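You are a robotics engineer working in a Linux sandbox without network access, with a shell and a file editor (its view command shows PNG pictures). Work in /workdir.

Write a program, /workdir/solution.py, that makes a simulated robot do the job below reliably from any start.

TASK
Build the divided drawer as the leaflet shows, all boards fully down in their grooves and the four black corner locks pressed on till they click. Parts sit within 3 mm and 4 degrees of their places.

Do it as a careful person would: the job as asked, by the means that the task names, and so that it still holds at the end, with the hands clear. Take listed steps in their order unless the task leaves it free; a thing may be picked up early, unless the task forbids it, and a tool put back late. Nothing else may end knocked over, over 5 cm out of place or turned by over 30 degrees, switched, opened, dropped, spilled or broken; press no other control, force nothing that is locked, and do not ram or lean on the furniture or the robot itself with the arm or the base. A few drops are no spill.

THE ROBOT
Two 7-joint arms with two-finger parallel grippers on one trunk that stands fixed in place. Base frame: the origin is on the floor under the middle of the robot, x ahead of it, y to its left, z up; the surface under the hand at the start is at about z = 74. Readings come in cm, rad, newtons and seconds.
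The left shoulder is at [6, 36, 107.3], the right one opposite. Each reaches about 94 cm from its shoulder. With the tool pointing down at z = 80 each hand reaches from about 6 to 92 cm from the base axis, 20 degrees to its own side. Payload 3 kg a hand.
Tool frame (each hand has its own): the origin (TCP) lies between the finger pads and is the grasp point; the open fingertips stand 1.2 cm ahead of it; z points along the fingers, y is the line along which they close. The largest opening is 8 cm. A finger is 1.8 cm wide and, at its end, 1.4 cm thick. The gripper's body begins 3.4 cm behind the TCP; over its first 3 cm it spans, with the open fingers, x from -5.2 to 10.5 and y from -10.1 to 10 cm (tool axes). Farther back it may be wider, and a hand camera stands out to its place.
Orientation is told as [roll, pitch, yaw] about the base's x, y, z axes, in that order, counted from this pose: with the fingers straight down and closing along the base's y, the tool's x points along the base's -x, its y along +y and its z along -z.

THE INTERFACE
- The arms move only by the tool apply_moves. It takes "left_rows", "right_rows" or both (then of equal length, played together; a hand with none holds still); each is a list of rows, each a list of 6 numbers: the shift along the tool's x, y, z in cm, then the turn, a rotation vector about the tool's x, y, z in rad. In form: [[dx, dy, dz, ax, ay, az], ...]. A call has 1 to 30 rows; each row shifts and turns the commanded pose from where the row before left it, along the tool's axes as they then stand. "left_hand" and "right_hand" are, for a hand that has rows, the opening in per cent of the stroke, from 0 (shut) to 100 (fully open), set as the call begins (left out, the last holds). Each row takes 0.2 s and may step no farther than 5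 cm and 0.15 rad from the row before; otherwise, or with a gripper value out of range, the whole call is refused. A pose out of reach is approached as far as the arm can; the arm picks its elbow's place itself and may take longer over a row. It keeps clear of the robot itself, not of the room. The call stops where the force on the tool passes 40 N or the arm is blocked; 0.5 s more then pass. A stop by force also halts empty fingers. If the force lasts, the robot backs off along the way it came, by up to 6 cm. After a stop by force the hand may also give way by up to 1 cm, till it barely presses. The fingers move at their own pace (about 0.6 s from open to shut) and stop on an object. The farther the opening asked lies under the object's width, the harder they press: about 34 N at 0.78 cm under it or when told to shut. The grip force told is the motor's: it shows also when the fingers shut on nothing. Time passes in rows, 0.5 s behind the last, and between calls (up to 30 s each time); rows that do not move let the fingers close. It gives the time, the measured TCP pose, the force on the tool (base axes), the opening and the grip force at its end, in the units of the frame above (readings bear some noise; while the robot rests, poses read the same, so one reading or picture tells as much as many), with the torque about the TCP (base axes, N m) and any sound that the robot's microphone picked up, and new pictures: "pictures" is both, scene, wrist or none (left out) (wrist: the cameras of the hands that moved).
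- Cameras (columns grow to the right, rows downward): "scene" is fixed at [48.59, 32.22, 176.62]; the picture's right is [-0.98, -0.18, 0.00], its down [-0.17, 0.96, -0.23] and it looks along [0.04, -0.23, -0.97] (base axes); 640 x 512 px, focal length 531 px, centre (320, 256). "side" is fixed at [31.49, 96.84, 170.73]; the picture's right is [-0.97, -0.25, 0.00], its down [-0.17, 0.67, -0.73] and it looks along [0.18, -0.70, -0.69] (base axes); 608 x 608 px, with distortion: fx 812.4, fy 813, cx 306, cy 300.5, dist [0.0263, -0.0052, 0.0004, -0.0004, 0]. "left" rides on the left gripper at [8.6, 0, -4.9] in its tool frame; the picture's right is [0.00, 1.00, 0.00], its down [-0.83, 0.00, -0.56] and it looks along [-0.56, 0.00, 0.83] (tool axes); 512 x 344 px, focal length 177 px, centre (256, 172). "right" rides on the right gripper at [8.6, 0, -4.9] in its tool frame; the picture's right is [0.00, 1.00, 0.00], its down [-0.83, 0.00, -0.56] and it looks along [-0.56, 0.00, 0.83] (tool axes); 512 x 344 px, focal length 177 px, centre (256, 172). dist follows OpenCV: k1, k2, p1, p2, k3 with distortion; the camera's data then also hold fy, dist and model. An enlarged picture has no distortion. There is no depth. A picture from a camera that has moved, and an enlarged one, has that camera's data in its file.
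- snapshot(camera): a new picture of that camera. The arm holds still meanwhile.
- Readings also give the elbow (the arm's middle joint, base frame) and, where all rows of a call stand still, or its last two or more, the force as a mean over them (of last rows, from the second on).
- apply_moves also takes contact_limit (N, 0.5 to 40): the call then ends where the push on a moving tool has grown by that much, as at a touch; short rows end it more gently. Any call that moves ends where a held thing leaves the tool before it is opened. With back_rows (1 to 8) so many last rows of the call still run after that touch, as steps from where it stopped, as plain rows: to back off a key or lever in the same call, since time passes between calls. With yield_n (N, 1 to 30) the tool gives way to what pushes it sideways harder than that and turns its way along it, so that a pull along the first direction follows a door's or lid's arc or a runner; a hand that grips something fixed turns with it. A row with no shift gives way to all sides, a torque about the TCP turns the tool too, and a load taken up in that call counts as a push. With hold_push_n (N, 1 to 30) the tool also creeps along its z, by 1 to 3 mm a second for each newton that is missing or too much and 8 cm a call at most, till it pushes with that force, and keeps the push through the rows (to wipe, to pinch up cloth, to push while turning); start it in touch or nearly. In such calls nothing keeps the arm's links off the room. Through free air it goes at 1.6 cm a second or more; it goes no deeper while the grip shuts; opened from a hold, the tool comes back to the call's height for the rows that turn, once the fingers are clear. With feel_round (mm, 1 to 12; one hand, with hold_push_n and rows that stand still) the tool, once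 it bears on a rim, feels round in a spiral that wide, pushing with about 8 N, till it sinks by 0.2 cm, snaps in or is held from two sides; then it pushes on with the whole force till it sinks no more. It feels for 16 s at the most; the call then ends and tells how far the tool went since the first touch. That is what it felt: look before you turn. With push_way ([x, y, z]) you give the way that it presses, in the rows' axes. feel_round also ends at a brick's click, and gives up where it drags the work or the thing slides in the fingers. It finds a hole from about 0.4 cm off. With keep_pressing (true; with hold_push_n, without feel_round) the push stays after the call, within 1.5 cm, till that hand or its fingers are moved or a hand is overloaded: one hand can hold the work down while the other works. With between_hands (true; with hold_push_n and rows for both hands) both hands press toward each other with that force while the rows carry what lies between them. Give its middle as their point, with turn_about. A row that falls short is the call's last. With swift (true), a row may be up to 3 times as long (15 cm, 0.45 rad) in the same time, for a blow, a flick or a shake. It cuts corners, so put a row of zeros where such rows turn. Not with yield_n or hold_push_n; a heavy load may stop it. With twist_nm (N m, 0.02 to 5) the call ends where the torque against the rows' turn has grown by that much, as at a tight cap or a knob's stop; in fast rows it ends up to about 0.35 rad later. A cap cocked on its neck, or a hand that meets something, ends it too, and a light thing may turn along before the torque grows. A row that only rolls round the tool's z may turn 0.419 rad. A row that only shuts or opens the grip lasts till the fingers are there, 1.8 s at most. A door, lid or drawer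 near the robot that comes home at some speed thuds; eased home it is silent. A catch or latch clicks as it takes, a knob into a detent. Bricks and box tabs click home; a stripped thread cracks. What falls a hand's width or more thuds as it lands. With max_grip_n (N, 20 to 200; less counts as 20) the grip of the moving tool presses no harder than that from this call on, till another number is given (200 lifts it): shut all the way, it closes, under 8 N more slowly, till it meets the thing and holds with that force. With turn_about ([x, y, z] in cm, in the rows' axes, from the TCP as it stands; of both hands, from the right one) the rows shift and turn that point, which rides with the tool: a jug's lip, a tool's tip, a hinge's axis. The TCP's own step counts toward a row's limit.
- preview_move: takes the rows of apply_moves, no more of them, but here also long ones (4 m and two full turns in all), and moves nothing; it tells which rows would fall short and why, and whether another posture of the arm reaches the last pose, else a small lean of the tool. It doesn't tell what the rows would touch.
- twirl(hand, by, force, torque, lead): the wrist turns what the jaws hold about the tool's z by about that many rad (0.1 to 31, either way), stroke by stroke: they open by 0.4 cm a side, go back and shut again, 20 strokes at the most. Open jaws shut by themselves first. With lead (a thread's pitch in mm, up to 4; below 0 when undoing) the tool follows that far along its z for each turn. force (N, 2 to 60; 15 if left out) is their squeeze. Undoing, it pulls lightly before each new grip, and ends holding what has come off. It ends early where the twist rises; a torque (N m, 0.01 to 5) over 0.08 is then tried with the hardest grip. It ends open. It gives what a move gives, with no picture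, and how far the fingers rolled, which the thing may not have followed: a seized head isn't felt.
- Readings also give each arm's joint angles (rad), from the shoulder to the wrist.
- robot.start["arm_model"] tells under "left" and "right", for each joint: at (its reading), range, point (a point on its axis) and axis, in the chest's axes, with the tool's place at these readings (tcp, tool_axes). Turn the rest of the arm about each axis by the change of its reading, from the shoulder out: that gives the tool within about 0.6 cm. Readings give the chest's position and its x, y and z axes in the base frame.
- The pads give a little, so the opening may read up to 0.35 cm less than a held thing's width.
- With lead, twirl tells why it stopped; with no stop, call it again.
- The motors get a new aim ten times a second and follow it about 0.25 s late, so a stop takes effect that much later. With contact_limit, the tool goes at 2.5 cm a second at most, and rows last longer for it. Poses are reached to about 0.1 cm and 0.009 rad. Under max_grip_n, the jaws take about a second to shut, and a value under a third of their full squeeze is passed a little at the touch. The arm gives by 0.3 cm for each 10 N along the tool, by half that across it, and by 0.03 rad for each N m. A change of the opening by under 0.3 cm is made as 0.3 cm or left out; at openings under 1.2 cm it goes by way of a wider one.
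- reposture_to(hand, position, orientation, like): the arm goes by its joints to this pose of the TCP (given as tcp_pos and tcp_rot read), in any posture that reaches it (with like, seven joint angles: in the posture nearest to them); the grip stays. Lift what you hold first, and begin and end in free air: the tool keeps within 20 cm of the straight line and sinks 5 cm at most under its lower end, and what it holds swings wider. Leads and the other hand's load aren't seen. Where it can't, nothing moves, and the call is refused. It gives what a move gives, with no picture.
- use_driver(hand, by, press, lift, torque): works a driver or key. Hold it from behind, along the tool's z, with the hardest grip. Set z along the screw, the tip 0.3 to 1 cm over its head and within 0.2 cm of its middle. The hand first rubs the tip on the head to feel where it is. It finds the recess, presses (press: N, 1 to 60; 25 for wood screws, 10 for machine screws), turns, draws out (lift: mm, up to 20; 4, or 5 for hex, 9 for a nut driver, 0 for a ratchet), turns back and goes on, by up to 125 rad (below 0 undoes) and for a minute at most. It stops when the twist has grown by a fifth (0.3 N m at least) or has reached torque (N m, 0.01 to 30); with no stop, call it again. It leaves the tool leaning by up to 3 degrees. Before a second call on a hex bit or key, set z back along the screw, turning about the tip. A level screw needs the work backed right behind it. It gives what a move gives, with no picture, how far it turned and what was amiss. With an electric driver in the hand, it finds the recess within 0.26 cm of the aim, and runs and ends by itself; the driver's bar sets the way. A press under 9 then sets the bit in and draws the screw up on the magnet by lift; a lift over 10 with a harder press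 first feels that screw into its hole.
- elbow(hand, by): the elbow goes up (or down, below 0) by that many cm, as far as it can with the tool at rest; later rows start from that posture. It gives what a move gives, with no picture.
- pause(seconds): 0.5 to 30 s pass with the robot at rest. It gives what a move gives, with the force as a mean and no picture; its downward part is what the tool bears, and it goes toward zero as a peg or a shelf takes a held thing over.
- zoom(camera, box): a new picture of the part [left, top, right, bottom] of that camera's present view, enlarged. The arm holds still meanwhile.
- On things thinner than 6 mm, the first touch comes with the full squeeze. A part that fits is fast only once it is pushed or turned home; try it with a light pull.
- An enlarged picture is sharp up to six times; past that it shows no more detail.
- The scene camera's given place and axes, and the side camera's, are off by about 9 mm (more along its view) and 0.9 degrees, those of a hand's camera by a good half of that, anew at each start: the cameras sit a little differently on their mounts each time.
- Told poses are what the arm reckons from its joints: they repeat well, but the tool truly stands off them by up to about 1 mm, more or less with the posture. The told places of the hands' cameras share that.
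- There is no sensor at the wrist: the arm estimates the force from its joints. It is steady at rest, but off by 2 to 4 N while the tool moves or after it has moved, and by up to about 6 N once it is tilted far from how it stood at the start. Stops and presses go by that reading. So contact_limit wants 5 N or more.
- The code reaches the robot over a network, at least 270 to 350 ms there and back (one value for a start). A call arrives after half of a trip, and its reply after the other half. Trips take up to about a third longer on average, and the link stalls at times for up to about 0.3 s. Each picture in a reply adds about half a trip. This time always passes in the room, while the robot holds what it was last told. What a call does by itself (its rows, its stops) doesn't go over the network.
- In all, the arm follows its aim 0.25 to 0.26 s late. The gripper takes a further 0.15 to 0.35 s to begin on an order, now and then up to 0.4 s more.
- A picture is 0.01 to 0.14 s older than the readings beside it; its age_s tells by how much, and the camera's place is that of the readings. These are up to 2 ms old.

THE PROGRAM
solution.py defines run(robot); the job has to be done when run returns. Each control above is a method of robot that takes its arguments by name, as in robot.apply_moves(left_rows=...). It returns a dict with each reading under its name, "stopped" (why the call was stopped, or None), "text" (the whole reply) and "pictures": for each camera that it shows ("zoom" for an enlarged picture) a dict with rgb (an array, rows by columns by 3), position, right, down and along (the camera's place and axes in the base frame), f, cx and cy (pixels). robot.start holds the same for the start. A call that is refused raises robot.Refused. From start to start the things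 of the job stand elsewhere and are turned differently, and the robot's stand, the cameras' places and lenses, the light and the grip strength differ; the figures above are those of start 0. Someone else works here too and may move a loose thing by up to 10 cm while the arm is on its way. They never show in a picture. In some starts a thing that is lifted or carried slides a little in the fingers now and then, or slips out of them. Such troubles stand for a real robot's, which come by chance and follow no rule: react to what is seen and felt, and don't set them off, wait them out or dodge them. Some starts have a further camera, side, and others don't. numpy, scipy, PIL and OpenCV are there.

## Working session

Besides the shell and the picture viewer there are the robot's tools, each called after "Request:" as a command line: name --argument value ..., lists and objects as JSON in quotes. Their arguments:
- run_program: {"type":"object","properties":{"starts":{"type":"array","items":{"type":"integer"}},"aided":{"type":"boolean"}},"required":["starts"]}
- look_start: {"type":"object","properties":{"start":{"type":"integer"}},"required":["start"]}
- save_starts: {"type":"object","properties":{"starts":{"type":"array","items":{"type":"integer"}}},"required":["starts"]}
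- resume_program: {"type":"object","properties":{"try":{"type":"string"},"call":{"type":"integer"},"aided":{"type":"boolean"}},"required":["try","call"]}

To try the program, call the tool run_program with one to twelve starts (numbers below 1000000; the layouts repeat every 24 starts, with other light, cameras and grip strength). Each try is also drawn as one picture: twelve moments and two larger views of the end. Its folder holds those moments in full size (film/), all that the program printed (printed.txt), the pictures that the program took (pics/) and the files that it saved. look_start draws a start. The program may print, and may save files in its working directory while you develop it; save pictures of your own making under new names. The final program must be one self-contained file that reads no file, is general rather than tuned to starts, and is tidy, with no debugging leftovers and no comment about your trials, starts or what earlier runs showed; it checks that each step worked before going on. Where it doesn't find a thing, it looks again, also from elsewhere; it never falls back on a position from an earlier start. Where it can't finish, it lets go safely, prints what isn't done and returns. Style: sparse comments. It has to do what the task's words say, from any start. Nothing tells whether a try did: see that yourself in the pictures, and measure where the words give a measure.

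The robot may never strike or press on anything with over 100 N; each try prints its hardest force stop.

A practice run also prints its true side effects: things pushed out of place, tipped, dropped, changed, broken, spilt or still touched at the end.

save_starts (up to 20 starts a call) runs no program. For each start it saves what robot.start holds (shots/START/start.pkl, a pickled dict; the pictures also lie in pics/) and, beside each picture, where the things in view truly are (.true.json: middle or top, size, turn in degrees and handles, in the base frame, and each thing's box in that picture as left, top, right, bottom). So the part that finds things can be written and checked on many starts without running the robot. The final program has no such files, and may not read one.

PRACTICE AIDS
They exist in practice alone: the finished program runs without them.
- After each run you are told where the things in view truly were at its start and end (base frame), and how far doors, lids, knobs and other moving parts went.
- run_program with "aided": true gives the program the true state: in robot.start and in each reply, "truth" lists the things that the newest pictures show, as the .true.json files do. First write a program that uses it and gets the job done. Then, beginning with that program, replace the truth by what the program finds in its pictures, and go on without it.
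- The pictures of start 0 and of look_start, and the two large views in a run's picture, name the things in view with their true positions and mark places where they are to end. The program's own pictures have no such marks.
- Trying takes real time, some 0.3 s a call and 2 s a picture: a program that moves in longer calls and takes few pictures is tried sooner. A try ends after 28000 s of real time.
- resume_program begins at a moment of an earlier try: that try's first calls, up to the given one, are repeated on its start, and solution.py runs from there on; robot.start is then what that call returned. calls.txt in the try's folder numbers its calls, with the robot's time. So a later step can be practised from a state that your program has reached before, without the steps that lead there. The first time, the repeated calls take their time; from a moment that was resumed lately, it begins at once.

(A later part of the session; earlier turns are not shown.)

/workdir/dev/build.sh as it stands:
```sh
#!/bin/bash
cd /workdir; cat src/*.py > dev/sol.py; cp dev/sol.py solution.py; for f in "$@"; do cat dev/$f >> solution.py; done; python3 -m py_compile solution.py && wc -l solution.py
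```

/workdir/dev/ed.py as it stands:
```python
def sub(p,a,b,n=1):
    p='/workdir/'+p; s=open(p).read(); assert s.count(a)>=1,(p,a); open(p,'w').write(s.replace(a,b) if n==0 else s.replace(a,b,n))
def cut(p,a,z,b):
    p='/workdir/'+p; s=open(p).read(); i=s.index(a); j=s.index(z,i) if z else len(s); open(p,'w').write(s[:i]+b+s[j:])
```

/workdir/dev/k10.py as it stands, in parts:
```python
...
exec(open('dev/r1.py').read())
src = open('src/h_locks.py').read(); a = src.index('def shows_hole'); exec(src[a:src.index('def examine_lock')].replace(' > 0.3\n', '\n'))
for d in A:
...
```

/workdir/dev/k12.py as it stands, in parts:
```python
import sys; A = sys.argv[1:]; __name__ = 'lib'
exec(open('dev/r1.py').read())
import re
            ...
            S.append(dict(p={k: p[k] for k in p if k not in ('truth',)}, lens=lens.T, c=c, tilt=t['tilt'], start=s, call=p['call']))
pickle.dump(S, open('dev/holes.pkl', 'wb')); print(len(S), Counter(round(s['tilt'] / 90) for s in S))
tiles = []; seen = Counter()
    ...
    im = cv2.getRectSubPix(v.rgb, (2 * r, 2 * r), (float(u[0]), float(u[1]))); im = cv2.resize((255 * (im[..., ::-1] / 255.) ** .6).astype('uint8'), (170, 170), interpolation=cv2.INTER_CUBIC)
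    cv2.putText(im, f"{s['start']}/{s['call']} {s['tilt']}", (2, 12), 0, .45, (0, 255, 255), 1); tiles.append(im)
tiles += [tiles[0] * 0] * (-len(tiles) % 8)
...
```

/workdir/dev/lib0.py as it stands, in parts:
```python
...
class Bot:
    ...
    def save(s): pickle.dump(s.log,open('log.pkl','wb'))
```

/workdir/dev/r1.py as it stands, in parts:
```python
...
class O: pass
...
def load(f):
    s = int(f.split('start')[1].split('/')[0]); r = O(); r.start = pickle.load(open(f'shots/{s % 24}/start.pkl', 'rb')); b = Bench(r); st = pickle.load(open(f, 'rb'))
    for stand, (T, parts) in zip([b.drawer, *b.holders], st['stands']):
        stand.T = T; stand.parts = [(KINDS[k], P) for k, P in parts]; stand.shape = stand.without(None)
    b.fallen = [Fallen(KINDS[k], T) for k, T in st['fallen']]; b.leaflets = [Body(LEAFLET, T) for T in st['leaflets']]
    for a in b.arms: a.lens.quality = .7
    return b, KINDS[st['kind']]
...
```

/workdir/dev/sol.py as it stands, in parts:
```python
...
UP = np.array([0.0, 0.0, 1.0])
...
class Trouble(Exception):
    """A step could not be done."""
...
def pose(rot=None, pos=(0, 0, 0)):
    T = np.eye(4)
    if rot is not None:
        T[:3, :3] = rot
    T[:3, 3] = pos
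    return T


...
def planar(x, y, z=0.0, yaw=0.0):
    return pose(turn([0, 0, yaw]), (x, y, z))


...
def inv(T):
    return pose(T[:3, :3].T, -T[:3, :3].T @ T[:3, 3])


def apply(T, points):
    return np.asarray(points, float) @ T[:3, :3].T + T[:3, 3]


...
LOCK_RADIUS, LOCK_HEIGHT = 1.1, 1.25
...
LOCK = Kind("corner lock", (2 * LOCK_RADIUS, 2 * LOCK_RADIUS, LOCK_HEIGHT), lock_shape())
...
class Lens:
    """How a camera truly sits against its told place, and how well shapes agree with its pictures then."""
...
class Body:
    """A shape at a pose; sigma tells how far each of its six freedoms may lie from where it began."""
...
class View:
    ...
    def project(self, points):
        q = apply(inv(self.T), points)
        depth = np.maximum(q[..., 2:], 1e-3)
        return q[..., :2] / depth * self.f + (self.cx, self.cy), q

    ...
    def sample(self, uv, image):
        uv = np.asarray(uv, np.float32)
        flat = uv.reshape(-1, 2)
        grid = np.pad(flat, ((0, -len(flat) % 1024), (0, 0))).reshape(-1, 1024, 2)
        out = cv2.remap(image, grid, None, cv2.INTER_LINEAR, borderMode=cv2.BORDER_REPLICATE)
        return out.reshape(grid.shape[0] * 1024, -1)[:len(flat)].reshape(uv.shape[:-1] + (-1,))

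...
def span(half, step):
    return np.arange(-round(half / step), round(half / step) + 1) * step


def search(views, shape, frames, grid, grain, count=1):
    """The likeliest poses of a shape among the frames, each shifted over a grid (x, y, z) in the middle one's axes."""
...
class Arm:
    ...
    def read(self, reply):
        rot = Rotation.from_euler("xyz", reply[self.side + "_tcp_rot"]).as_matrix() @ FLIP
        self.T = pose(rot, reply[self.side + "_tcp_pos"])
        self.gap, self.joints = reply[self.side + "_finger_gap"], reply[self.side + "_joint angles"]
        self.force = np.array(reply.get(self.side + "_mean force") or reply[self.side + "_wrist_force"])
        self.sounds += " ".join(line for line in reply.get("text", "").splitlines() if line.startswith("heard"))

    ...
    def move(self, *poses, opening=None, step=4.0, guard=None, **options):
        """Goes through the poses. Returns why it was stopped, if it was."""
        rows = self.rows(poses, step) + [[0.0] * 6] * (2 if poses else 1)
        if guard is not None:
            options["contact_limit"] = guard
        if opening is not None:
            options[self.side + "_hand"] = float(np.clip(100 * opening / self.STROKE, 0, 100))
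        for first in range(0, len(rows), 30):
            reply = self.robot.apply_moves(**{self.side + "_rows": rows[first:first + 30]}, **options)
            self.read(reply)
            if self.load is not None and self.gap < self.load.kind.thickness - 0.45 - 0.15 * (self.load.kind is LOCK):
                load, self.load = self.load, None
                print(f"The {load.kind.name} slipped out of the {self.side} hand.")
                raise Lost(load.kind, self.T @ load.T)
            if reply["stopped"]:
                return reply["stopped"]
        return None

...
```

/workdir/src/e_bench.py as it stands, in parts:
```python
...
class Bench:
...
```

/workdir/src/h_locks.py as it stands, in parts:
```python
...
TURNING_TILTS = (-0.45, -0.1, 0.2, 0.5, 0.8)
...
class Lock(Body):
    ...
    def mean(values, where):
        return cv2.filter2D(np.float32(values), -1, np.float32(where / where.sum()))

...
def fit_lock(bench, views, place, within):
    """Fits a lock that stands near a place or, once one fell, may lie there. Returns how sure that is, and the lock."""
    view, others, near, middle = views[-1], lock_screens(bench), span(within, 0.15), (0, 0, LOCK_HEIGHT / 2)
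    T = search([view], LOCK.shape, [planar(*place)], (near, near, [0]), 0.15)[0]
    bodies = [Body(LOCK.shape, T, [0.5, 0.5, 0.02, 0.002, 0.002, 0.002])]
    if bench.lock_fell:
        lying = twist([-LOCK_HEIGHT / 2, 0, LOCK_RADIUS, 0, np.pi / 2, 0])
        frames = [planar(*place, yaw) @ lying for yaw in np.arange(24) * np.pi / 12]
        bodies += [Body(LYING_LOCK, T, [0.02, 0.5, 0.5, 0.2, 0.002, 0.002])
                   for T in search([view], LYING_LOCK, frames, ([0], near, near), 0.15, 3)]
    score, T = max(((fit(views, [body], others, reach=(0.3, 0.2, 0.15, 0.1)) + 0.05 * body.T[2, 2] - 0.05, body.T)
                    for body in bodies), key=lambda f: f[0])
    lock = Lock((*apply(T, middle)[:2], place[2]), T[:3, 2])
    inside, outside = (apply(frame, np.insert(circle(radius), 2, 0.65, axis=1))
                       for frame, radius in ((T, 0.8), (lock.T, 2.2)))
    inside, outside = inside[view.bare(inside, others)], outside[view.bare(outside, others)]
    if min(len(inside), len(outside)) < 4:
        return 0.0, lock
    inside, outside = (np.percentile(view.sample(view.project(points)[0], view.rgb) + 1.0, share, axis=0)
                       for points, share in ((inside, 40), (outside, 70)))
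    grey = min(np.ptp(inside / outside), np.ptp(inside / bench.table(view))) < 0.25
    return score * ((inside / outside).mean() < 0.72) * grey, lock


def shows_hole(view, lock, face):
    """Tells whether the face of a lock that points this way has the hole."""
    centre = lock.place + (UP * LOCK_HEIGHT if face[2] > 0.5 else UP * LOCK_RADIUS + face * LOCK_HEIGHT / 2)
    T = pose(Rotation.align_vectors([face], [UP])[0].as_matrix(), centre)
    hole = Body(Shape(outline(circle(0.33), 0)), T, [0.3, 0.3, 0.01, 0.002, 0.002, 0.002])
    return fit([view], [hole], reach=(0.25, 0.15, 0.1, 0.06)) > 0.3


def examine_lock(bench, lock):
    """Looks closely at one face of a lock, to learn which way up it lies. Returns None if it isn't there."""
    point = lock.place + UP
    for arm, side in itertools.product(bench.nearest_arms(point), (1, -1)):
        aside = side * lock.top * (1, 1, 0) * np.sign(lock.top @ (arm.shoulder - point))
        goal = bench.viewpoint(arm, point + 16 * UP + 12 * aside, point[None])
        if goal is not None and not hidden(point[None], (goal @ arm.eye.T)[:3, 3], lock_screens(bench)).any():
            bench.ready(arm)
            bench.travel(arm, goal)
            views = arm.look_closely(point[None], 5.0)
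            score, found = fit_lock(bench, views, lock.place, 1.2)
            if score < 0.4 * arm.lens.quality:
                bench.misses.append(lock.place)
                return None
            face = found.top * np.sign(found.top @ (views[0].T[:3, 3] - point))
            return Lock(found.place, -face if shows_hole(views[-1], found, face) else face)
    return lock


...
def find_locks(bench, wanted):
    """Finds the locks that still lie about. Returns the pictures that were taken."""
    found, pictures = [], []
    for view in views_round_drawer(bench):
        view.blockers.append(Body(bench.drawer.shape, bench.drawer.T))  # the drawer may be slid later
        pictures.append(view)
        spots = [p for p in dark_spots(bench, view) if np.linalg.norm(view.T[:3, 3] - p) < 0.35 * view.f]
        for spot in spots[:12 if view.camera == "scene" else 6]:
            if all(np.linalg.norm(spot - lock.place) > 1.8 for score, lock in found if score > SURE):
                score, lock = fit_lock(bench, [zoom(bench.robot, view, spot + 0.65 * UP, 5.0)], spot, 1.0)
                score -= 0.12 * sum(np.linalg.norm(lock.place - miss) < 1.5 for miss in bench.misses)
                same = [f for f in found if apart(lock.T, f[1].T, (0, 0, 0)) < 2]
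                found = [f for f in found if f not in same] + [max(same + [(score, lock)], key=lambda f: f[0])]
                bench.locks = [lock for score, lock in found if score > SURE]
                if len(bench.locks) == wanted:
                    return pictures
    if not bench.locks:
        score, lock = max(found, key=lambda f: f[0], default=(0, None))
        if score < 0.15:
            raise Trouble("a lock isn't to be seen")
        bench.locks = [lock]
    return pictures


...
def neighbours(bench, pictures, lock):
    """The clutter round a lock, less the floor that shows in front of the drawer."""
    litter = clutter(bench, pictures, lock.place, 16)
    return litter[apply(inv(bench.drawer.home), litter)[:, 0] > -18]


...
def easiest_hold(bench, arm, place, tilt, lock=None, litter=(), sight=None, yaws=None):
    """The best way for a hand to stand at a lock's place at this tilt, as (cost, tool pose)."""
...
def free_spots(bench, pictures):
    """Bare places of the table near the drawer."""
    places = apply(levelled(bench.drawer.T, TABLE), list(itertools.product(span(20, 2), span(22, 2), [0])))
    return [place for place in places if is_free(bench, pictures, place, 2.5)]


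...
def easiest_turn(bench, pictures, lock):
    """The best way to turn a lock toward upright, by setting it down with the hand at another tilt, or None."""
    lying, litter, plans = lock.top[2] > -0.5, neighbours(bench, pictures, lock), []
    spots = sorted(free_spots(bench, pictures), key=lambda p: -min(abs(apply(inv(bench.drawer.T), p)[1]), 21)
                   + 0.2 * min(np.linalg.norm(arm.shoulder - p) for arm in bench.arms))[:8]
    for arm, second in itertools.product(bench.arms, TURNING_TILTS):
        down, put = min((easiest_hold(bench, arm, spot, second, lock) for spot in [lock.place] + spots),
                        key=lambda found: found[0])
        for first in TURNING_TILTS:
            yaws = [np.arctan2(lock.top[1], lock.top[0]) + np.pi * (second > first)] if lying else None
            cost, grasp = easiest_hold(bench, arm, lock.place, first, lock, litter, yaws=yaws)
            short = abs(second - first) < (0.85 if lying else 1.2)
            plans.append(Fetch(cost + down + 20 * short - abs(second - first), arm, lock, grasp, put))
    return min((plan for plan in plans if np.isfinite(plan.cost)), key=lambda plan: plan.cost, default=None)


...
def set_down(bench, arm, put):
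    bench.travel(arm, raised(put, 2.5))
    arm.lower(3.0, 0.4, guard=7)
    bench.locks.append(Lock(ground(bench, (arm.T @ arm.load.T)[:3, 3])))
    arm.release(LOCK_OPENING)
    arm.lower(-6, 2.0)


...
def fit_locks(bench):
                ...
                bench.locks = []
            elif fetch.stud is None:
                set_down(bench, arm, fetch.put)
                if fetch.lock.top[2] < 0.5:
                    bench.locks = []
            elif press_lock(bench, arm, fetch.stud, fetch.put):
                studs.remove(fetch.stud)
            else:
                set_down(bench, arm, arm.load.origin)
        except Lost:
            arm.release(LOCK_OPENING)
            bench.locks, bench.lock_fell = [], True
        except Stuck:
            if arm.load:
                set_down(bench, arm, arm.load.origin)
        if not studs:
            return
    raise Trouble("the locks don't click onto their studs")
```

View /workdir/pics/a.png

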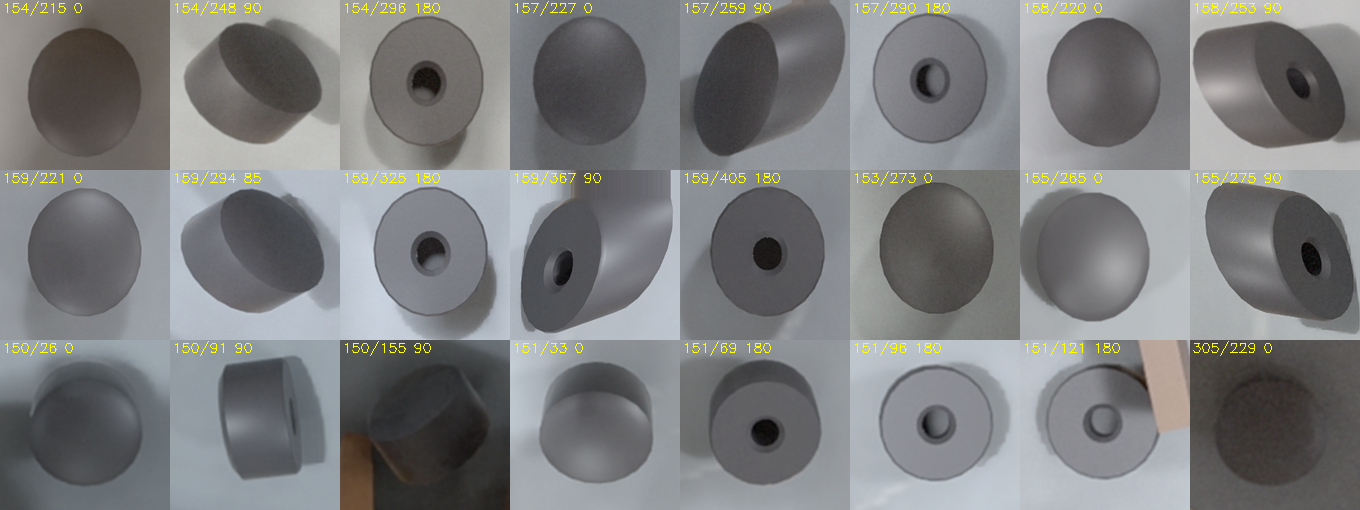

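```bash
cd /workdir; python3 - <<'E'
exec(open('dev/ed.py').read())
cut('src/h_locks.py', 'def shows_hole(view, lock, face):', 'def examine_lock', '''def shows_hole(view, lock, face):
    """Tells whether the face of a lock that points this way has the hole. The closed face is shaded smoothly."""
    centre = lock.place + (UP * LOCK_HEIGHT if face[2] > 0.5 else UP * LOCK_RADIUS + face * LOCK_HEIGHT / 2)
    T = pose(Rotation.align_vectors([face], [UP])[0].as_matrix(), centre)
    patch = apply(T, np.stack(np.meshgrid(span(0.5, 0.025), span(0.5, 0.025), [0]), -1)[:, :, 0])
    tone = view.sample(view.project(patch)[0], view.tone).mean(-1)
    return np.ptp(ndimage.gaussian_laplace(tone, 2.0)[5:-5, 5:-5]) > 0.3


''')
E
cat > dev/k13.py <<'E'
import sys; A = sys.argv[1:]; __name__ = 'lib'
exec(open('dev/r1.py').read())
src = open('src/h_locks.py').read(); a = src.index('def shows_hole'); import re; exec(re.sub(r' > 0\.\d+\n', '\n', src[a:src.index('def examine_lock')]))
out = {0: [], 1: [], 2: []}
for s in pickle.load(open('dev/holes.pkl', 'rb')):
    r = O(); r.start = pickle.load(open(f"shots/{s['start'] % 24}/start.pkl", 'rb')); b = Bench(r); b.lock_fell = True; p = s['p']; c = s['c']
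    for st, T in zip([b.drawer, *b.holders], p['stands']): st.T = T
    lens = Lens(1, 1); lens.T = s['lens']; v = View(p, lens); b.table_colour = np.median(v.rgb.reshape(-1, 3), axis=0) + 1
    sc, lock = fit_lock(b, [v], np.r_[c[:2] + (.3, -.2), 74], 1.2); face = lock.top * np.sign(lock.top @ (v.T[:3, 3] - c))
    out[round(s['tilt'] / 90)].append((round(float(shows_hole(v, lock, face)), 4), f"{s['start']}/{s['call']}", 'S' if lock.top[2] < .5 else 'U', round(float(sc), 2)))
print('upright', sorted(out[0])[-4:], 'wrong', [o for o in out[0] if o[2] == 'S'], 'low', sorted(o[3] for o in out[0])[:6]); print('side', sorted(out[1])); print('down', sorted(out[2]))
E
python3 dev/k13.py
```

```text
upright [(0.0111, '305/248', 'U', 0.47), (0.0116, '153/358', 'U', 0.38), (0.015, '151/111', 'U', 0.52), (0.0211, '305/307', 'U', 0.49)] wrong [] low [0.33, 0.34, 0.37, 0.37, 0.37, 0.37]
side [(0.0062, '159/294', 'S', 0.48), (0.0072, '157/259', 'S', 0.5), (0.0107, '154/248', 'S', 0.58), (0.0212, '150/91', 'S', 0.49), (0.0377, '150/155', 'S', 0.0), (0.0737, '158/253', 'S', 0.51), (0.0792, '155/275', 'S', 0.5), (0.0805, '159/367', 'S', 0.39)]
down [(0.0572, '151/138', 'U', 0.55), (0.0744, '151/69', 'U', 0.54), (0.0775, '159/405', 'U', 0.46), (0.0851, '154/296', 'U', 0.46), (0.0888, '151/121', 'U', 0.54), (0.0979, '159/325', 'U', 0.43), (0.1011, '157/290', 'U', 0.53), (0.1059, '151/96', 'U', 0.59)]
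```

```bash
cd /workdir; python3 - <<'E'
exec(open('dev/ed.py').read())
sub('src/h_locks.py', '[5:-5, 5:-5]) > 0.3', '[5:-5, 5:-5]) > 0.035')
sub('src/h_locks.py', '''            else:
                set_down(bench, arm, arm.load.origin)
        except Lost:''', '''            else:
                set_down(bench, arm, arm.load.origin)
                bench.locks, bench.lock_fell = [], True
        except Lost:''')
for f in ('src/h_locks.py', 'src/e_bench.py', 'dev/lockflip.py', 'dev/k13.py', 'dev/k10.py'): sub(f, 'lock_fell', 'locks_in_doubt', 0)
sub('src/h_locks.py', '"""Fits a lock that stands near a place or, once one fell, may lie there. Returns how sure that is, and the lock."""', '"""Fits a lock that stands near a place or, in doubt, may lie there. Returns how sure that is, and the lock."""')
E
grep -H "slipped" runs/*/printed.txt | sed -E 's/runs\///; s/\/printed.txt:The//; s/ slipped out of the/ /' | sort | awk '{printf "%s; ", $0} END{print ""}'; ls -d runs/0[2-5]*_start* | wc -l; sed -n '/^def fit_locks/,$p' src/h_locks.py
```

```text
017_start1/printed.txt:Not done: it  fingers. Parts not fitted: {'long divider': 1, 'short divider': 3, 'corner lock': 4}; 038_start213 long divider  right hand.; 038_start214 short divider  right hand.; 038_start216 short divider  left hand.; 038_start223 long divider  left hand.; 038_start223 short divider  left hand.; 039_start228 long divider  right hand.; 039_start229 long divider  left hand.; 039_start232 back  right hand.; 039_start232 short divider  right hand.; 039_start235 long divider  right hand.; 043_start147 short divider  right hand.; 043_start147 short divider  right hand.; 043_start147 short divider  right hand.; 044_start301 long divider  left hand.; 044_start301 long divider  left hand.; 044_start303 short divider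  right hand.; 044_start305 corner lock  right hand.; 044_start306 long divider  right hand.; 046_start300 back  left hand.; 049_start155 front  left hand.; 
153
def fit_locks(bench):
    studs = list(STUDS)
    for _ in range(24):
        if not bench.locks:
            pictures = find_locks(bench, len(studs))
            if bench.locks_in_doubt:
                bench.locks = list(filter(None, (examine_lock(bench, lock) for lock in bench.locks)))
                if not bench.locks:
                    continue
        fetch = with_room(bench, lambda: easiest_fetch(bench, pictures, studs), EASY_FETCH)
        if fetch is None:
            sweep = easiest_sweep(bench, pictures)
            if sweep is None:
                raise Trouble("no hand can bring a lock to its stud")
            build(bench, *sweep.board, sweep.carry_out)
            bench.locks = []
            continue
        arm = fetch.arm
        try:
            if not take_lock(bench, arm, fetch.lock, fetch.grasp):
                bench.locks = []
            elif fetch.stud is None:
                set_down(bench, arm, fetch.put)
                if fetch.lock.top[2] < 0.5:
                    bench.locks = []
            elif press_lock(bench, arm, fetch.stud, fetch.put):
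                studs.remove(fetch.stud)
            else:
                set_down(bench, arm, arm.load.origin)
                bench.locks, bench.locks_in_doubt = [], True
        except Lost:
            arm.release(LOCK_OPENING)
            bench.locks, bench.locks_in_doubt = [], True
        except Stuck:
            if arm.load:
                set_down(bench, arm, arm.load.origin)
        if not studs:
            return
    raise Trouble("the locks don't click onto their studs")
```

```bash
cd /workdir; python3 - <<'E'
exec(open('dev/ed.py').read())
sub('src/h_locks.py', '        if score < 0.15:\n', '        if score < 0.15 or len(bench.misses) > 6:\n')
sub('src/h_locks.py', '''raise Trouble("the locks don't click onto their studs")''', '''raise Trouble("not all locks got onto their studs")''')
E
dev/build.sh hook.py lockflip.py
```

```text
2665 solution.py
```

Request:
run_program --starts '[159,160,161]' --aided true

```text
start 159: the program ran to its end; ended at 1155 s after 489 calls; force stops 0; side effects: none; picture: runs/051_start159/film.png
truly, at the start (base frame, cm): drawer front middle [58.6, 35.7, 77.6], turned -179.0 degrees; drawer back middle [58.7, 30.0, 77.2], turned -179.0 degrees; long divider middle [58.7, 26.3, 76.8], turned 1.0 degrees; long divider middle [58.8, 22.9, 76.8], turned 1.0 degrees; long divider middle [62.2, -16.1, 76.8], turned 2.0 degrees; short divider middle [62.4, -19.6, 76.8], turned 2.0 degrees; short divider middle [62.5, -23.1, 76.8], turned 2.0 degrees; short divider middle [62.6, -26.6, 76.8], turned 2.0 degrees; corner lock middle [45.5, -8.1, 74.6], turned -57.0 degrees; corner lock middle [43.8, -21.1, 74.6], turned 128.0 degrees; corner lock middle [48.3, -31.8, 74.6], turned 170.0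 degrees; corner lock middle [78.1, -27.0, 74.6], turned -74.0 degrees; narrow board holder middle [62.4, -21.3, 74.9], turned -88.0 degrees; drawer base middle [63.3, 3.6, 77.4], turned -90.0 degrees; wide board holder middle [58.7, 28.8, 74.9], turned -89.0 degrees; blue valve middle [73.0, -38.5, 76.7], turned -90.0 degrees
truly, at the end (base frame, cm): drawer front middle [49.6, 3.6, 77.1], turned -91.0 degrees; drawer back middle [74.7, 3.2, 77.5], turned -91.0 degrees; long divider middle [62.8, 3.4, 77.1], turned 89.0 degrees; long divider middle [57.2, 3.5, 77.1], turned -91.0 degrees; long divider middle [68.4, 3.3, 77.1], turned -91.0 degrees; short divider middle [62.9, 10.0, 77.1], turned -1.0 degrees; short divider middle [62.7, -3.2, 77.1], turned -1.0 degrees; short divider middle [62.8, 3.4, 77.1], turned -1.0 degrees; corner lock middle [51.8, -10.2, 80.9], turned 87.0 degrees; corner lock middle [74.9, 17.2, 80.9], turned -148.0 degrees; corner lock middle [74.4, -10.8, 80.9], turned 23.0 degrees; corner lock middle [52.3, 17.4, 80.9], turned 66.0 degrees

start 160: the program ran to its end; ended at 1040 s after 433 calls; force stops 0; side effects: none; picture: runs/051_start160/film.png
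truly, at the start (base frame, cm): drawer front middle [46.5, 31.0, 77.6], turned 180.0 degrees; drawer back middle [46.5, 25.4, 77.2], turned 180.0 degrees; long divider middle [46.5, 21.7, 76.8], turned 0.0 degrees; long divider middle [46.5, 18.3, 76.8], turned 0.0 degrees; long divider middle [42.2, -24.8, 76.8], turned 1.0 degrees; short divider middle [42.3, -28.3, 76.8], turned 1.0 degrees; short divider middle [42.3, -31.8, 76.8], turned 1.0 degrees; short divider middle [42.4, -35.3, 76.8], turned 1.0 degrees; corner lock middle [30.4, -7.2, 74.6], turned -98.0 degrees; corner lock middle [31.1, -18.3, 74.6], turned 106.0 degrees; corner lock middle [63.7, -33.2, 74.6], turned -68.0 degrees; corner lock middle [55.3, -20.2, 74.6], turned 97.0 degrees; wide board holder middle [46.5, 24.2, 74.9], turned -90.0 degrees; narrow board holder middle [42.3, -30.1, 74.9], turned -89.0 degrees; drawer base middle [48.2, -1.4, 77.4], turned -90.0 degrees; blue valve middle [58.0, -43.5, 76.7], turned -90.0 degrees
truly, at the end (base frame, cm): drawer front middle [34.5, -1.3, 77.1], turned -90.0 degrees; drawer back middle [59.5, -1.2, 77.5], turned -90.0 degrees; long divider middle [47.6, -1.2, 77.1], turned 90.0 degrees; long divider middle [42.0, -1.2, 77.1], turned -90.0 degrees; long divider middle [53.2, -1.2, 77.1], turned 90.0 degrees; short divider middle [47.7, -7.8, 77.1], turned 0.0 degrees; short divider middle [47.7, -1.2, 77.1], turned 0.0 degrees; short divider middle [47.6, 5.4, 77.1], turned 0.0 degrees; corner lock middle [59.5, -15.2, 80.9], turned 101.0 degrees; corner lock middle [36.9, -15.1, 80.9], turned 117.0 degrees; corner lock middle [59.4, 12.8, 80.9], turned 15.0 degrees; corner lock middle [36.8, 12.5, 80.9], turned -109.0 degrees
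truly, parts that move: jack crank turns from 0 (shut) to 5400 (open) degrees: -0 at the start, -0 to -0 on the way, -0 at the end

start 161: the program ran to its end; ended at 1361 s after 625 calls; force stops 0; side effects: wj lock1 on the floor; picture: runs/051_start161/film.png
truly, at the start (base frame, cm): drawer front middle [44.8, 31.0, 77.6], turned -137.0 degrees; drawer back middle [48.7, 26.9, 77.2], turned -137.0 degrees; long divider middle [51.2, 24.1, 76.8], turned 43.0 degrees; long divider middle [53.5, 21.6, 76.8], turned 43.0 degrees; long divider middle [75.1, -9.8, 76.8], turned 46.0 degrees; short divider middle [77.6, -12.2, 76.8], turned 46.0 degrees; short divider middle [80.2, -14.6, 76.8], turned 46.0 degrees; short divider middle [82.7, -17.1, 76.8], turned 46.0 degrees; corner lock middle [55.5, -14.7, 74.6], turned -52.0 degrees; corner lock middle [52.7, -9.9, 74.6], turned -150.0 degrees; corner lock middle [90.3, -17.5, 74.6], turned -26.0 degrees; corner lock middle [70.5, -28.9, 74.6], turned 123.0 degrees; narrow board holder middle [78.9, -13.4, 74.9], turned -44.0 degrees; wide board holder middle [49.5, 26.0, 74.9], turned -47.0 degrees; drawer base middle [63.4, 4.8, 77.4], turned -45.0 degrees; blue valve middle [100.1, -18.0, 76.7], turned -45.0 degrees
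truly, at the end (base frame, cm): drawer front middle [53.6, -4.9, 77.1], turned -45.0 degrees; drawer back middle [71.3, 12.7, 77.5], turned -45.0 degrees; long divider middle [62.9, 4.3, 77.1], turned -45.0 degrees; long divider middle [59.0, 0.4, 77.1], turned -45.0 degrees; long divider middle [66.9, 8.3, 77.1], turned -45.0 degrees; short divider middle [67.6, -0.3, 77.1], turned 45.0 degrees; short divider middle [62.9, 4.4, 77.1], turned 45.0 degrees; short divider middle [58.3, 9.0, 77.1], turned 45.0 degrees; corner lock middle [55.5, -14.7, 74.6], turned -52.0 degrees; corner lock middle [71.3, -21.6, 1.1], turned 32.0 degrees; corner lock middle [65.0, -13.1, 80.9], turned 100.0 degrees; corner lock middle [81.1, 2.7, 80.9], turned -117.0 degrees; jack crank middle [23.9, 66.3, 72.5], turned to -0.0 degrees (shut 0.0, open 5400.0); jack table middle [33.9, 76.4, 75.0], slid to -0.0 (shut 0.0, open 30.0)
truly, parts that move: jack crank turns from 0 (shut) to 5400 (open) degrees: -0 at the start, -0 to -0 on the way, -0 at the end; jack table slides from 0 (shut) to 300 (open) mm: -0 at the start, -0 to -0 on the way, -0 at the end
Not done: no hand can bring a lock to its stud. Parts not fitted: {'corner lock': 2}
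```

```bash
cd /workdir; for s in 159 160 161; do echo == $s; grep -E "EXAMINE|TURN|take_lock|press_lock|RESCUE|LOST|STUCK|slid|PLAN lock none|  ! " runs/051_start$s/trace.txt | grep -v snap | sed -E 's/^\[([0-9]+) [0-9]+\]/\1/; s/ +/ /g' | awk '/TURN/{if(p=="T")next; p="T"; print; next} {p=""; print}' | grep -vE "EXAMINE.*\[-? ?0\. -?0\. 1\.\] -> \[-? ?0\. -?0\. 1\.\] true .*, 0\)" | uniq | cut -c1-130 | head -36; done
```

```text
== 159
39 LOST front (50.00,3.29,74.05,92.84) build g
213 slid 0.0 [ 0.212 0.016 -0.158 -0.002 0.002 -0.002]
234 TURN right tilts -0.45 0.8 put [43.9 22.1 75.7] cost 0.2
241 take_lock True 2.09
258 EXAMINE [44.2 21.8 74. ] [-0.9 0.3 0. ] -> [-0.9 0.4 0. ] true ([44.2, 21.9, 75.1], 90)
270 TURN left tilts -0.1 -0.45 put [43.9 22. 75.6] cost 19.9
279 slid -4.2 [ 4.153 -0.107 -0.178 0.001 0.001 -0.003]
279 TURN left tilts 0.5 -0.45 put [43.9 22. 75.6] cost 1.6
289 take_lock True 2.05
304 EXAMINE [43.8 22.2 74. ] [0. 0. 1.] -> [ 0. -0. -1.] true ([43.8, 22.2, 74.6], 180)
316 TURN left tilts 0.8 -0.45 put [43.4 22.5 75.6] cost -0.1
326 take_lock True 2.07
341 EXAMINE [43.6 22.5 74. ] [-0.7 0.7 -0. ] -> [ 0.7 -0.8 0. ] true ([43.7, 22.4, 75.1], 90)
353 TURN right tilts -0.1 0.8 put [ 45.8 -13.8 75.7] cost 1.5
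360 take_lock True 2.05
395 take_lock True 2.09
407 press_lock True
417 take_lock True 2.05
432 press_lock True
439 take_lock True 2.09
458 press_lock True
465 take_lock True 2.09
479 press_lock True
488 slid 0.0 [ 0.454 -0.337 -0.147 -0. -0. -0.021]
== 160
208 slid 0.0 [ 0.074 0.09 -0.009 0.001 0.002 0.008]
229 TURN right tilts 0.8 -0.45 put [ 63.4 -33.5 75.6] cost -0.1
236 take_lock True 2.01
260 EXAMINE [ 63.3 -32.7 74. ] [-0.7 -0.7 0. ] -> [-0.7 -0.7 0. ] true ([63.4, -32.8, 75.1], 90)
260 TURN right tilts 0.5 -0.45 put [ 63.2 -33. 75.6] cost -0.9
267 take_lock True 2.08
282 EXAMINE [ 63.3 -33.4 74. ] [ 0. -0. 1.] -> [-0. -0. -1.] true ([63.4, -33.4, 74.6], 180)
291 TURN right tilts 0.8 -0.45 put [ 63. -33.7 75.6] cost -0.1
298 take_lock True 2.05
322 EXAMINE [ 63.2 -33.7 74. ] [0.8 0.6 0. ] -> [0.8 0.6 0. ] true ([63.4, -33.8, 75.1], 85)
322 TURN right tilts 0.5 -0.45 put [ 63.1 -34. 75.6] cost -0.8
329 take_lock True 2.08
360 take_lock True 2.08
371 press_lock True
378 take_lock True 2.11
390 press_lock True
397 take_lock True 2.05
408 press_lock True
418 take_lock True 2.11
432 press_lock True
432 slid 0.0 [ 0.189 0.156 0.081 -0.004 0.003 0.002]
== 161
221 slid 0.0 [-0.114 0.034 -0.007 -0.001 -0. -0.001]
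238 EXAMINE [ 55.5 -14.7 74. ] [-0. -0. 1.] -> None true ([55.5, -14.7, 74.6], 0)
242 TURN right tilts -0.45 0.8 put [34.2 8.1 75.7] cost -0.1
249 take_lock True 2.08
265 EXAMINE [35.3 8.2 74. ] [ 0.4 -0.9 0. ] -> [-0.4 0.9 0. ] true ([35.1, 8.1, 75.1], 90)
278 TURN right tilts -0.1 0.8 put [34.8 8.9 75.7] cost 0.2
285 take_lock True 2.05
301 EXAMINE [34.9 9. 74. ] [-0. 0. 1.] -> [-0. -0. -1.] true ([34.8, 8.9, 74.6], 180)
307 EXAMINE [ 55.5 -14.7 74. ] [-0. -0. 1.] -> None true ([55.5, -14.7, 74.6], 0)
314 TURN left tilts -0.45 0.8 put [34.3 3.5 75.7] cost -0.1
325 take_lock True 2.11
416 EXAMINE [34.2 3.8 74. ] [ 0.3 0.9 -0. ] -> [0.3 0.9 0. ] true ([34.1, 3.8, 75.1], 90)
416 TURN left tilts -0.1 0.8 put [33.8 2.8 75.7] cost 0.8
423 take_lock True 2.05
426 ! apply_moves None ['heard: thud'] {'left_wrist_force': [-0.5, 1.3, -1.4]}
427 ! apply_moves None ['heard: thud'] {'left_wrist_force': [0.2, -0.4, -1.9]}
515 take_lock True 2.08
528 press_lock True
535 take_lock True 2.05
549 press_lock True
624 EXAMINE [81.7 -4. 74. ] [-0.7 -0.7 0. ] -> [-0.7 -0.7 0. ] true ([81.1, 2.7, 80.9], 0)
624 TURN NONE
624 PLAN lock none
624 TURN NONE
624 PLAN lock none
624 TURN NONE
624 PLAN lock none
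624 TURN NONE
624 PLAN lock none
624 TURN NONE
624 PLAN lock none
624 TURN NONE
624 PLAN lock none
624 TURN NONE
624 PLAN lock none
624 RESCUE sweep ['(81.73,-4.05,74.00,0.00)'] NONE
```

View /workdir/runs/051_start161/film.png

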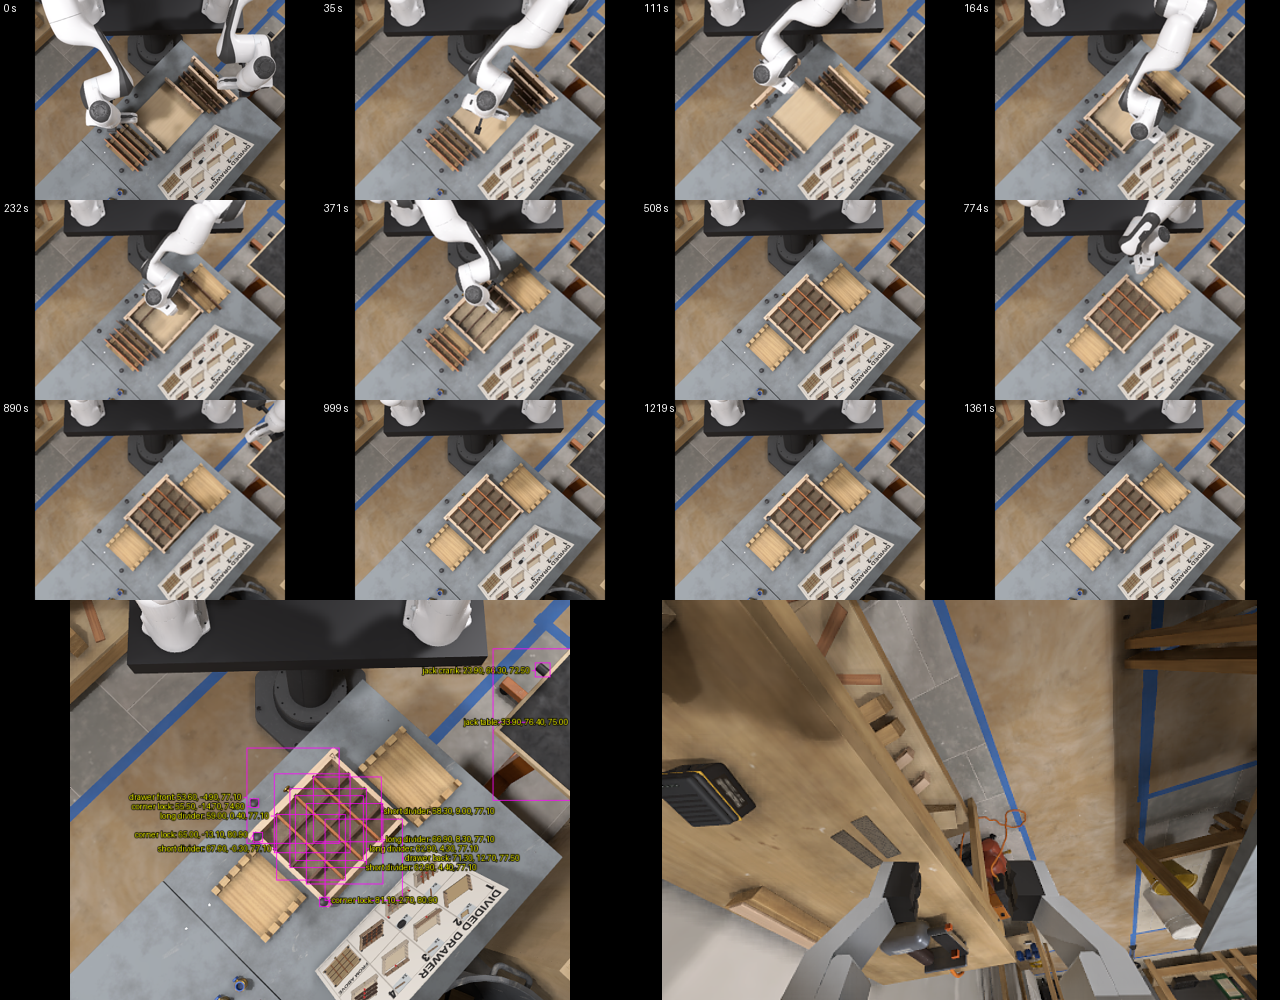

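```bash
cd /workdir; grep -nE "^\[(23[5-8]|30[5-7]) " runs/051_start161/trace.txt | cut -c1-160; f=$(grep -E "^\[238 " runs/051_start161/trace.txt | grep pic | tail -1 | awk '{printf "d%03d_lock.jpg", $4}'); python3 -c "
from PIL import Image; Image.open('runs/051_start161/$f').save('pics/a.png')"
```

```text
160:[235 73] fit_lock [ 70.499 -28.836  74.   ] 0.51 (70.45,-28.86,74.00,0.00)
161:[235 73] pic 26 lock
162:[235 73] EXAMINE [ 70.5 -28.8  74. ] [-0. -0.  1.] -> [-0.  0.  1.] true ([70.5, -28.9, 74.6], 0)
163:[238 73] fit_lock [ 55.531 -14.67   74.   ] 0.28 (56.02,-15.59,74.00,0.00)
164:[238 73] pic 27 lock
165:[238 73] EXAMINE [ 55.5 -14.7  74. ] [-0. -0.  1.] -> None true ([55.5, -14.7, 74.6], 0)
224:[307 119] fit_lock [ 55.53  -14.669  74.   ] 0.27 (55.99,-15.53,74.00,0.00)
225:[307 119] pic 44 lock
226:[307 119] EXAMINE [ 55.5 -14.7  74. ] [-0. -0.  1.] -> None true ([55.5, -14.7, 74.6], 0)
```

View /workdir/pics/a.png

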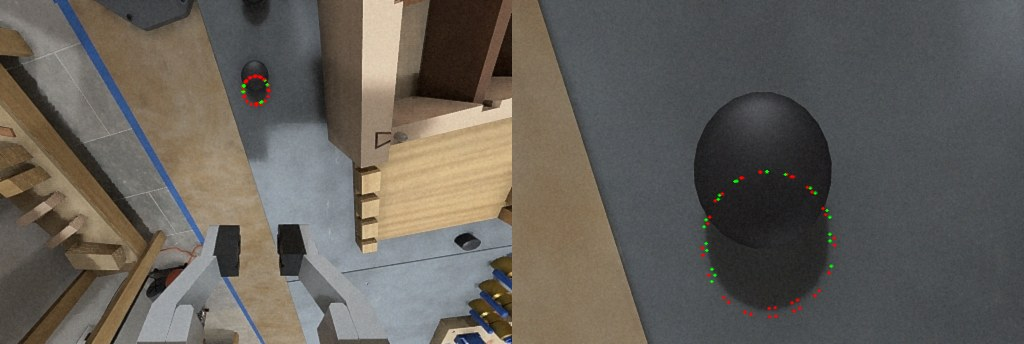

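```bash
cd /workdir; python3 - <<'E'
exec(open('dev/ed.py').read())
sub('src/h_locks.py', '''    T = search([view], LOCK.shape, [planar(*place)], (near, near, [0]), 0.15)[0]
    bodies = [Body(LOCK.shape, T, [0.5, 0.5, 0.02, 0.002, 0.002, 0.002])]
''', '''    bodies = [Body(LOCK.shape, T, [0.5, 0.5, 0.02, 0.002, 0.002, 0.002])
              for T in [planar(*place)] + search([view], LOCK.shape, [planar(*place)], (near, near, [0]), 0.15, 3)]
''')
cut('src/h_locks.py', '    lying, litter, plans = lock.top[2] > -0.5', '        for first in TURNING_TILTS:', '''    lying, litter, plans = lock.top[2] > -0.5, neighbours(bench, pictures, lock), []

    def risk(spot):
        """The lock may roll a little, and the table ends in front of the drawer."""
        x, y, _ = apply(inv(bench.drawer.home), spot)
        return max(0, -13 - x) + 0.3 * max(0, 21 - abs(y))

    spots = sorted(free_spots(bench, pictures),
                   key=lambda p: risk(p) + 0.1 * min(np.linalg.norm(arm.shoulder - p) for arm in bench.arms))[:10]
    for arm, second in itertools.product(bench.arms, TURNING_TILTS):
        puts = ((risk(spot), *easiest_hold(bench, arm, spot, second, lock)) for spot in [lock.place] + spots)
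        down, put = min(((extra + cost, T) for extra, cost, T in puts), key=lambda found: found[0])
''')
E
python3 dev/k12.py runs/050_start15[4789] runs/051* runs/049_start15[35] runs/045_start15[01] runs/046_start305; sed -i 's/(round(float(shows_hole(v, lock, face)), 4), f"/(round(float(shows_hole(v, lock, face)), 4), round(float(np.linalg.norm(lock.place[:2] - c[:2])), 1), f"/; s/o\[2\] == .S./o[3] == "S" or o[1] > .35/; s/o\[3\] for o/o[4] for o/' dev/k13.py; python3 dev/k13.py
```

```text
170 Counter({0: 145, 1: 14, 2: 11})
upright [(0.0117, 0.1, '161/271', 'U', 0.47), (0.012, 0.1, '161/405', 'U', 0.48), (0.015, 0.1, '151/111', 'U', 0.52), (0.0211, 0.0, '305/307', 'U', 0.49)] wrong [] low [0.31, 0.31, 0.31, 0.31, 0.31, 0.33]
side [(0.0, 0.4, '161/504', 'U', 0.0), (0.0052, 0.1, '160/260', 'S', 0.58), (0.0062, 0.1, '159/294', 'S', 0.48), (0.0063, 0.1, '159/258', 'S', 0.58), (0.0072, 0.1, '157/259', 'S', 0.5), (0.0107, 0.0, '154/248', 'S', 0.58), (0.0143, 0.1, '161/265', 'S', 0.55), (0.0212, 0.2, '150/91', 'S', 0.49), (0.0377, 2.1, '150/155', 'S', 0.0), (0.055, 0.2, '159/341', 'S', 0.49), (0.0604, 0.0, '160/322', 'S', 0.43), (0.0737, 0.1, '158/253', 'S', 0.51), (0.0792, 0.2, '155/275', 'S', 0.5), (0.0805, 0.0, '159/367', 'S', 0.39)]
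down [(0.0571, 0.1, '151/138', 'U', 0.55), (0.0744, 0.1, '151/69', 'U', 0.54), (0.0775, 0.1, '159/405', 'U', 0.46), (0.0851, 0.0, '154/296', 'U', 0.46), (0.0888, 0.1, '151/121', 'U', 0.54), (0.0966, 0.0, '160/282', 'U', 0.47), (0.0979, 0.1, '159/325', 'U', 0.43), (0.0982, 0.0, '161/301', 'U', 0.51), (0.1011, 0.1, '157/290', 'U', 0.53), (0.105, 0.1, '159/304', 'U', 0.49), (0.1059, 0.0, '151/96', 'U', 0.59)]
```

```bash
cd /workdir; dev/build.sh; awk 'length>120{print FILENAME": "FNR": "length}' solution.py; grep -n "#" solution.py | grep -v "# -----" | cut -c1-170; python3 -m pyflakes solution.py 2>&1 | head; grep -nE "open\(|pickle|truth|_DROP|print\(" solution.py | cut -c1-150; rm -rf dev/src_052; cp -r src dev/src_052; cp solution.py dev/final_052.py
```

```text
2511 solution.py
488:        for _ in range(2):  # a blurred edge is steepest at its true place in linear light only
879:    # moving about
887:        height = self.cruise() + (1.0 if arm.load else 0.0)  # a load may sag in the fingers
1007:    # finding the parts
1311:    if abs(eye) > load.kind.thickness / 2:  # a face shows, so its foot may make the outline
1328:    if kind is FRONT:  # the dovetails guide it from outside only
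1332:    # The low end enters first and goes to the back of its groove, which leaves all the play to the other end.
2132:        view.blockers.append(Body(bench.drawer.shape, bench.drawer.T))  # the drawer may be slid later
2432:        if arm.T[2, 3] < goal[2, 3] + 0.45:  # the stud is in the hole
python3.13: No module named pyflakes
753:                print(f"The {load.kind.name} slipped out of the {self.side} hand.")
1071:    def shows_print(self, views, T):
1089:            if score > least and room > -0.3 and new and self.shows_print(views, T):
2504:        print(f"Not done: {trouble}. Parts not fitted: {dict(missing)}")
2511:            print(f"The {arm.side} hand isn't clear: {trouble}")
```

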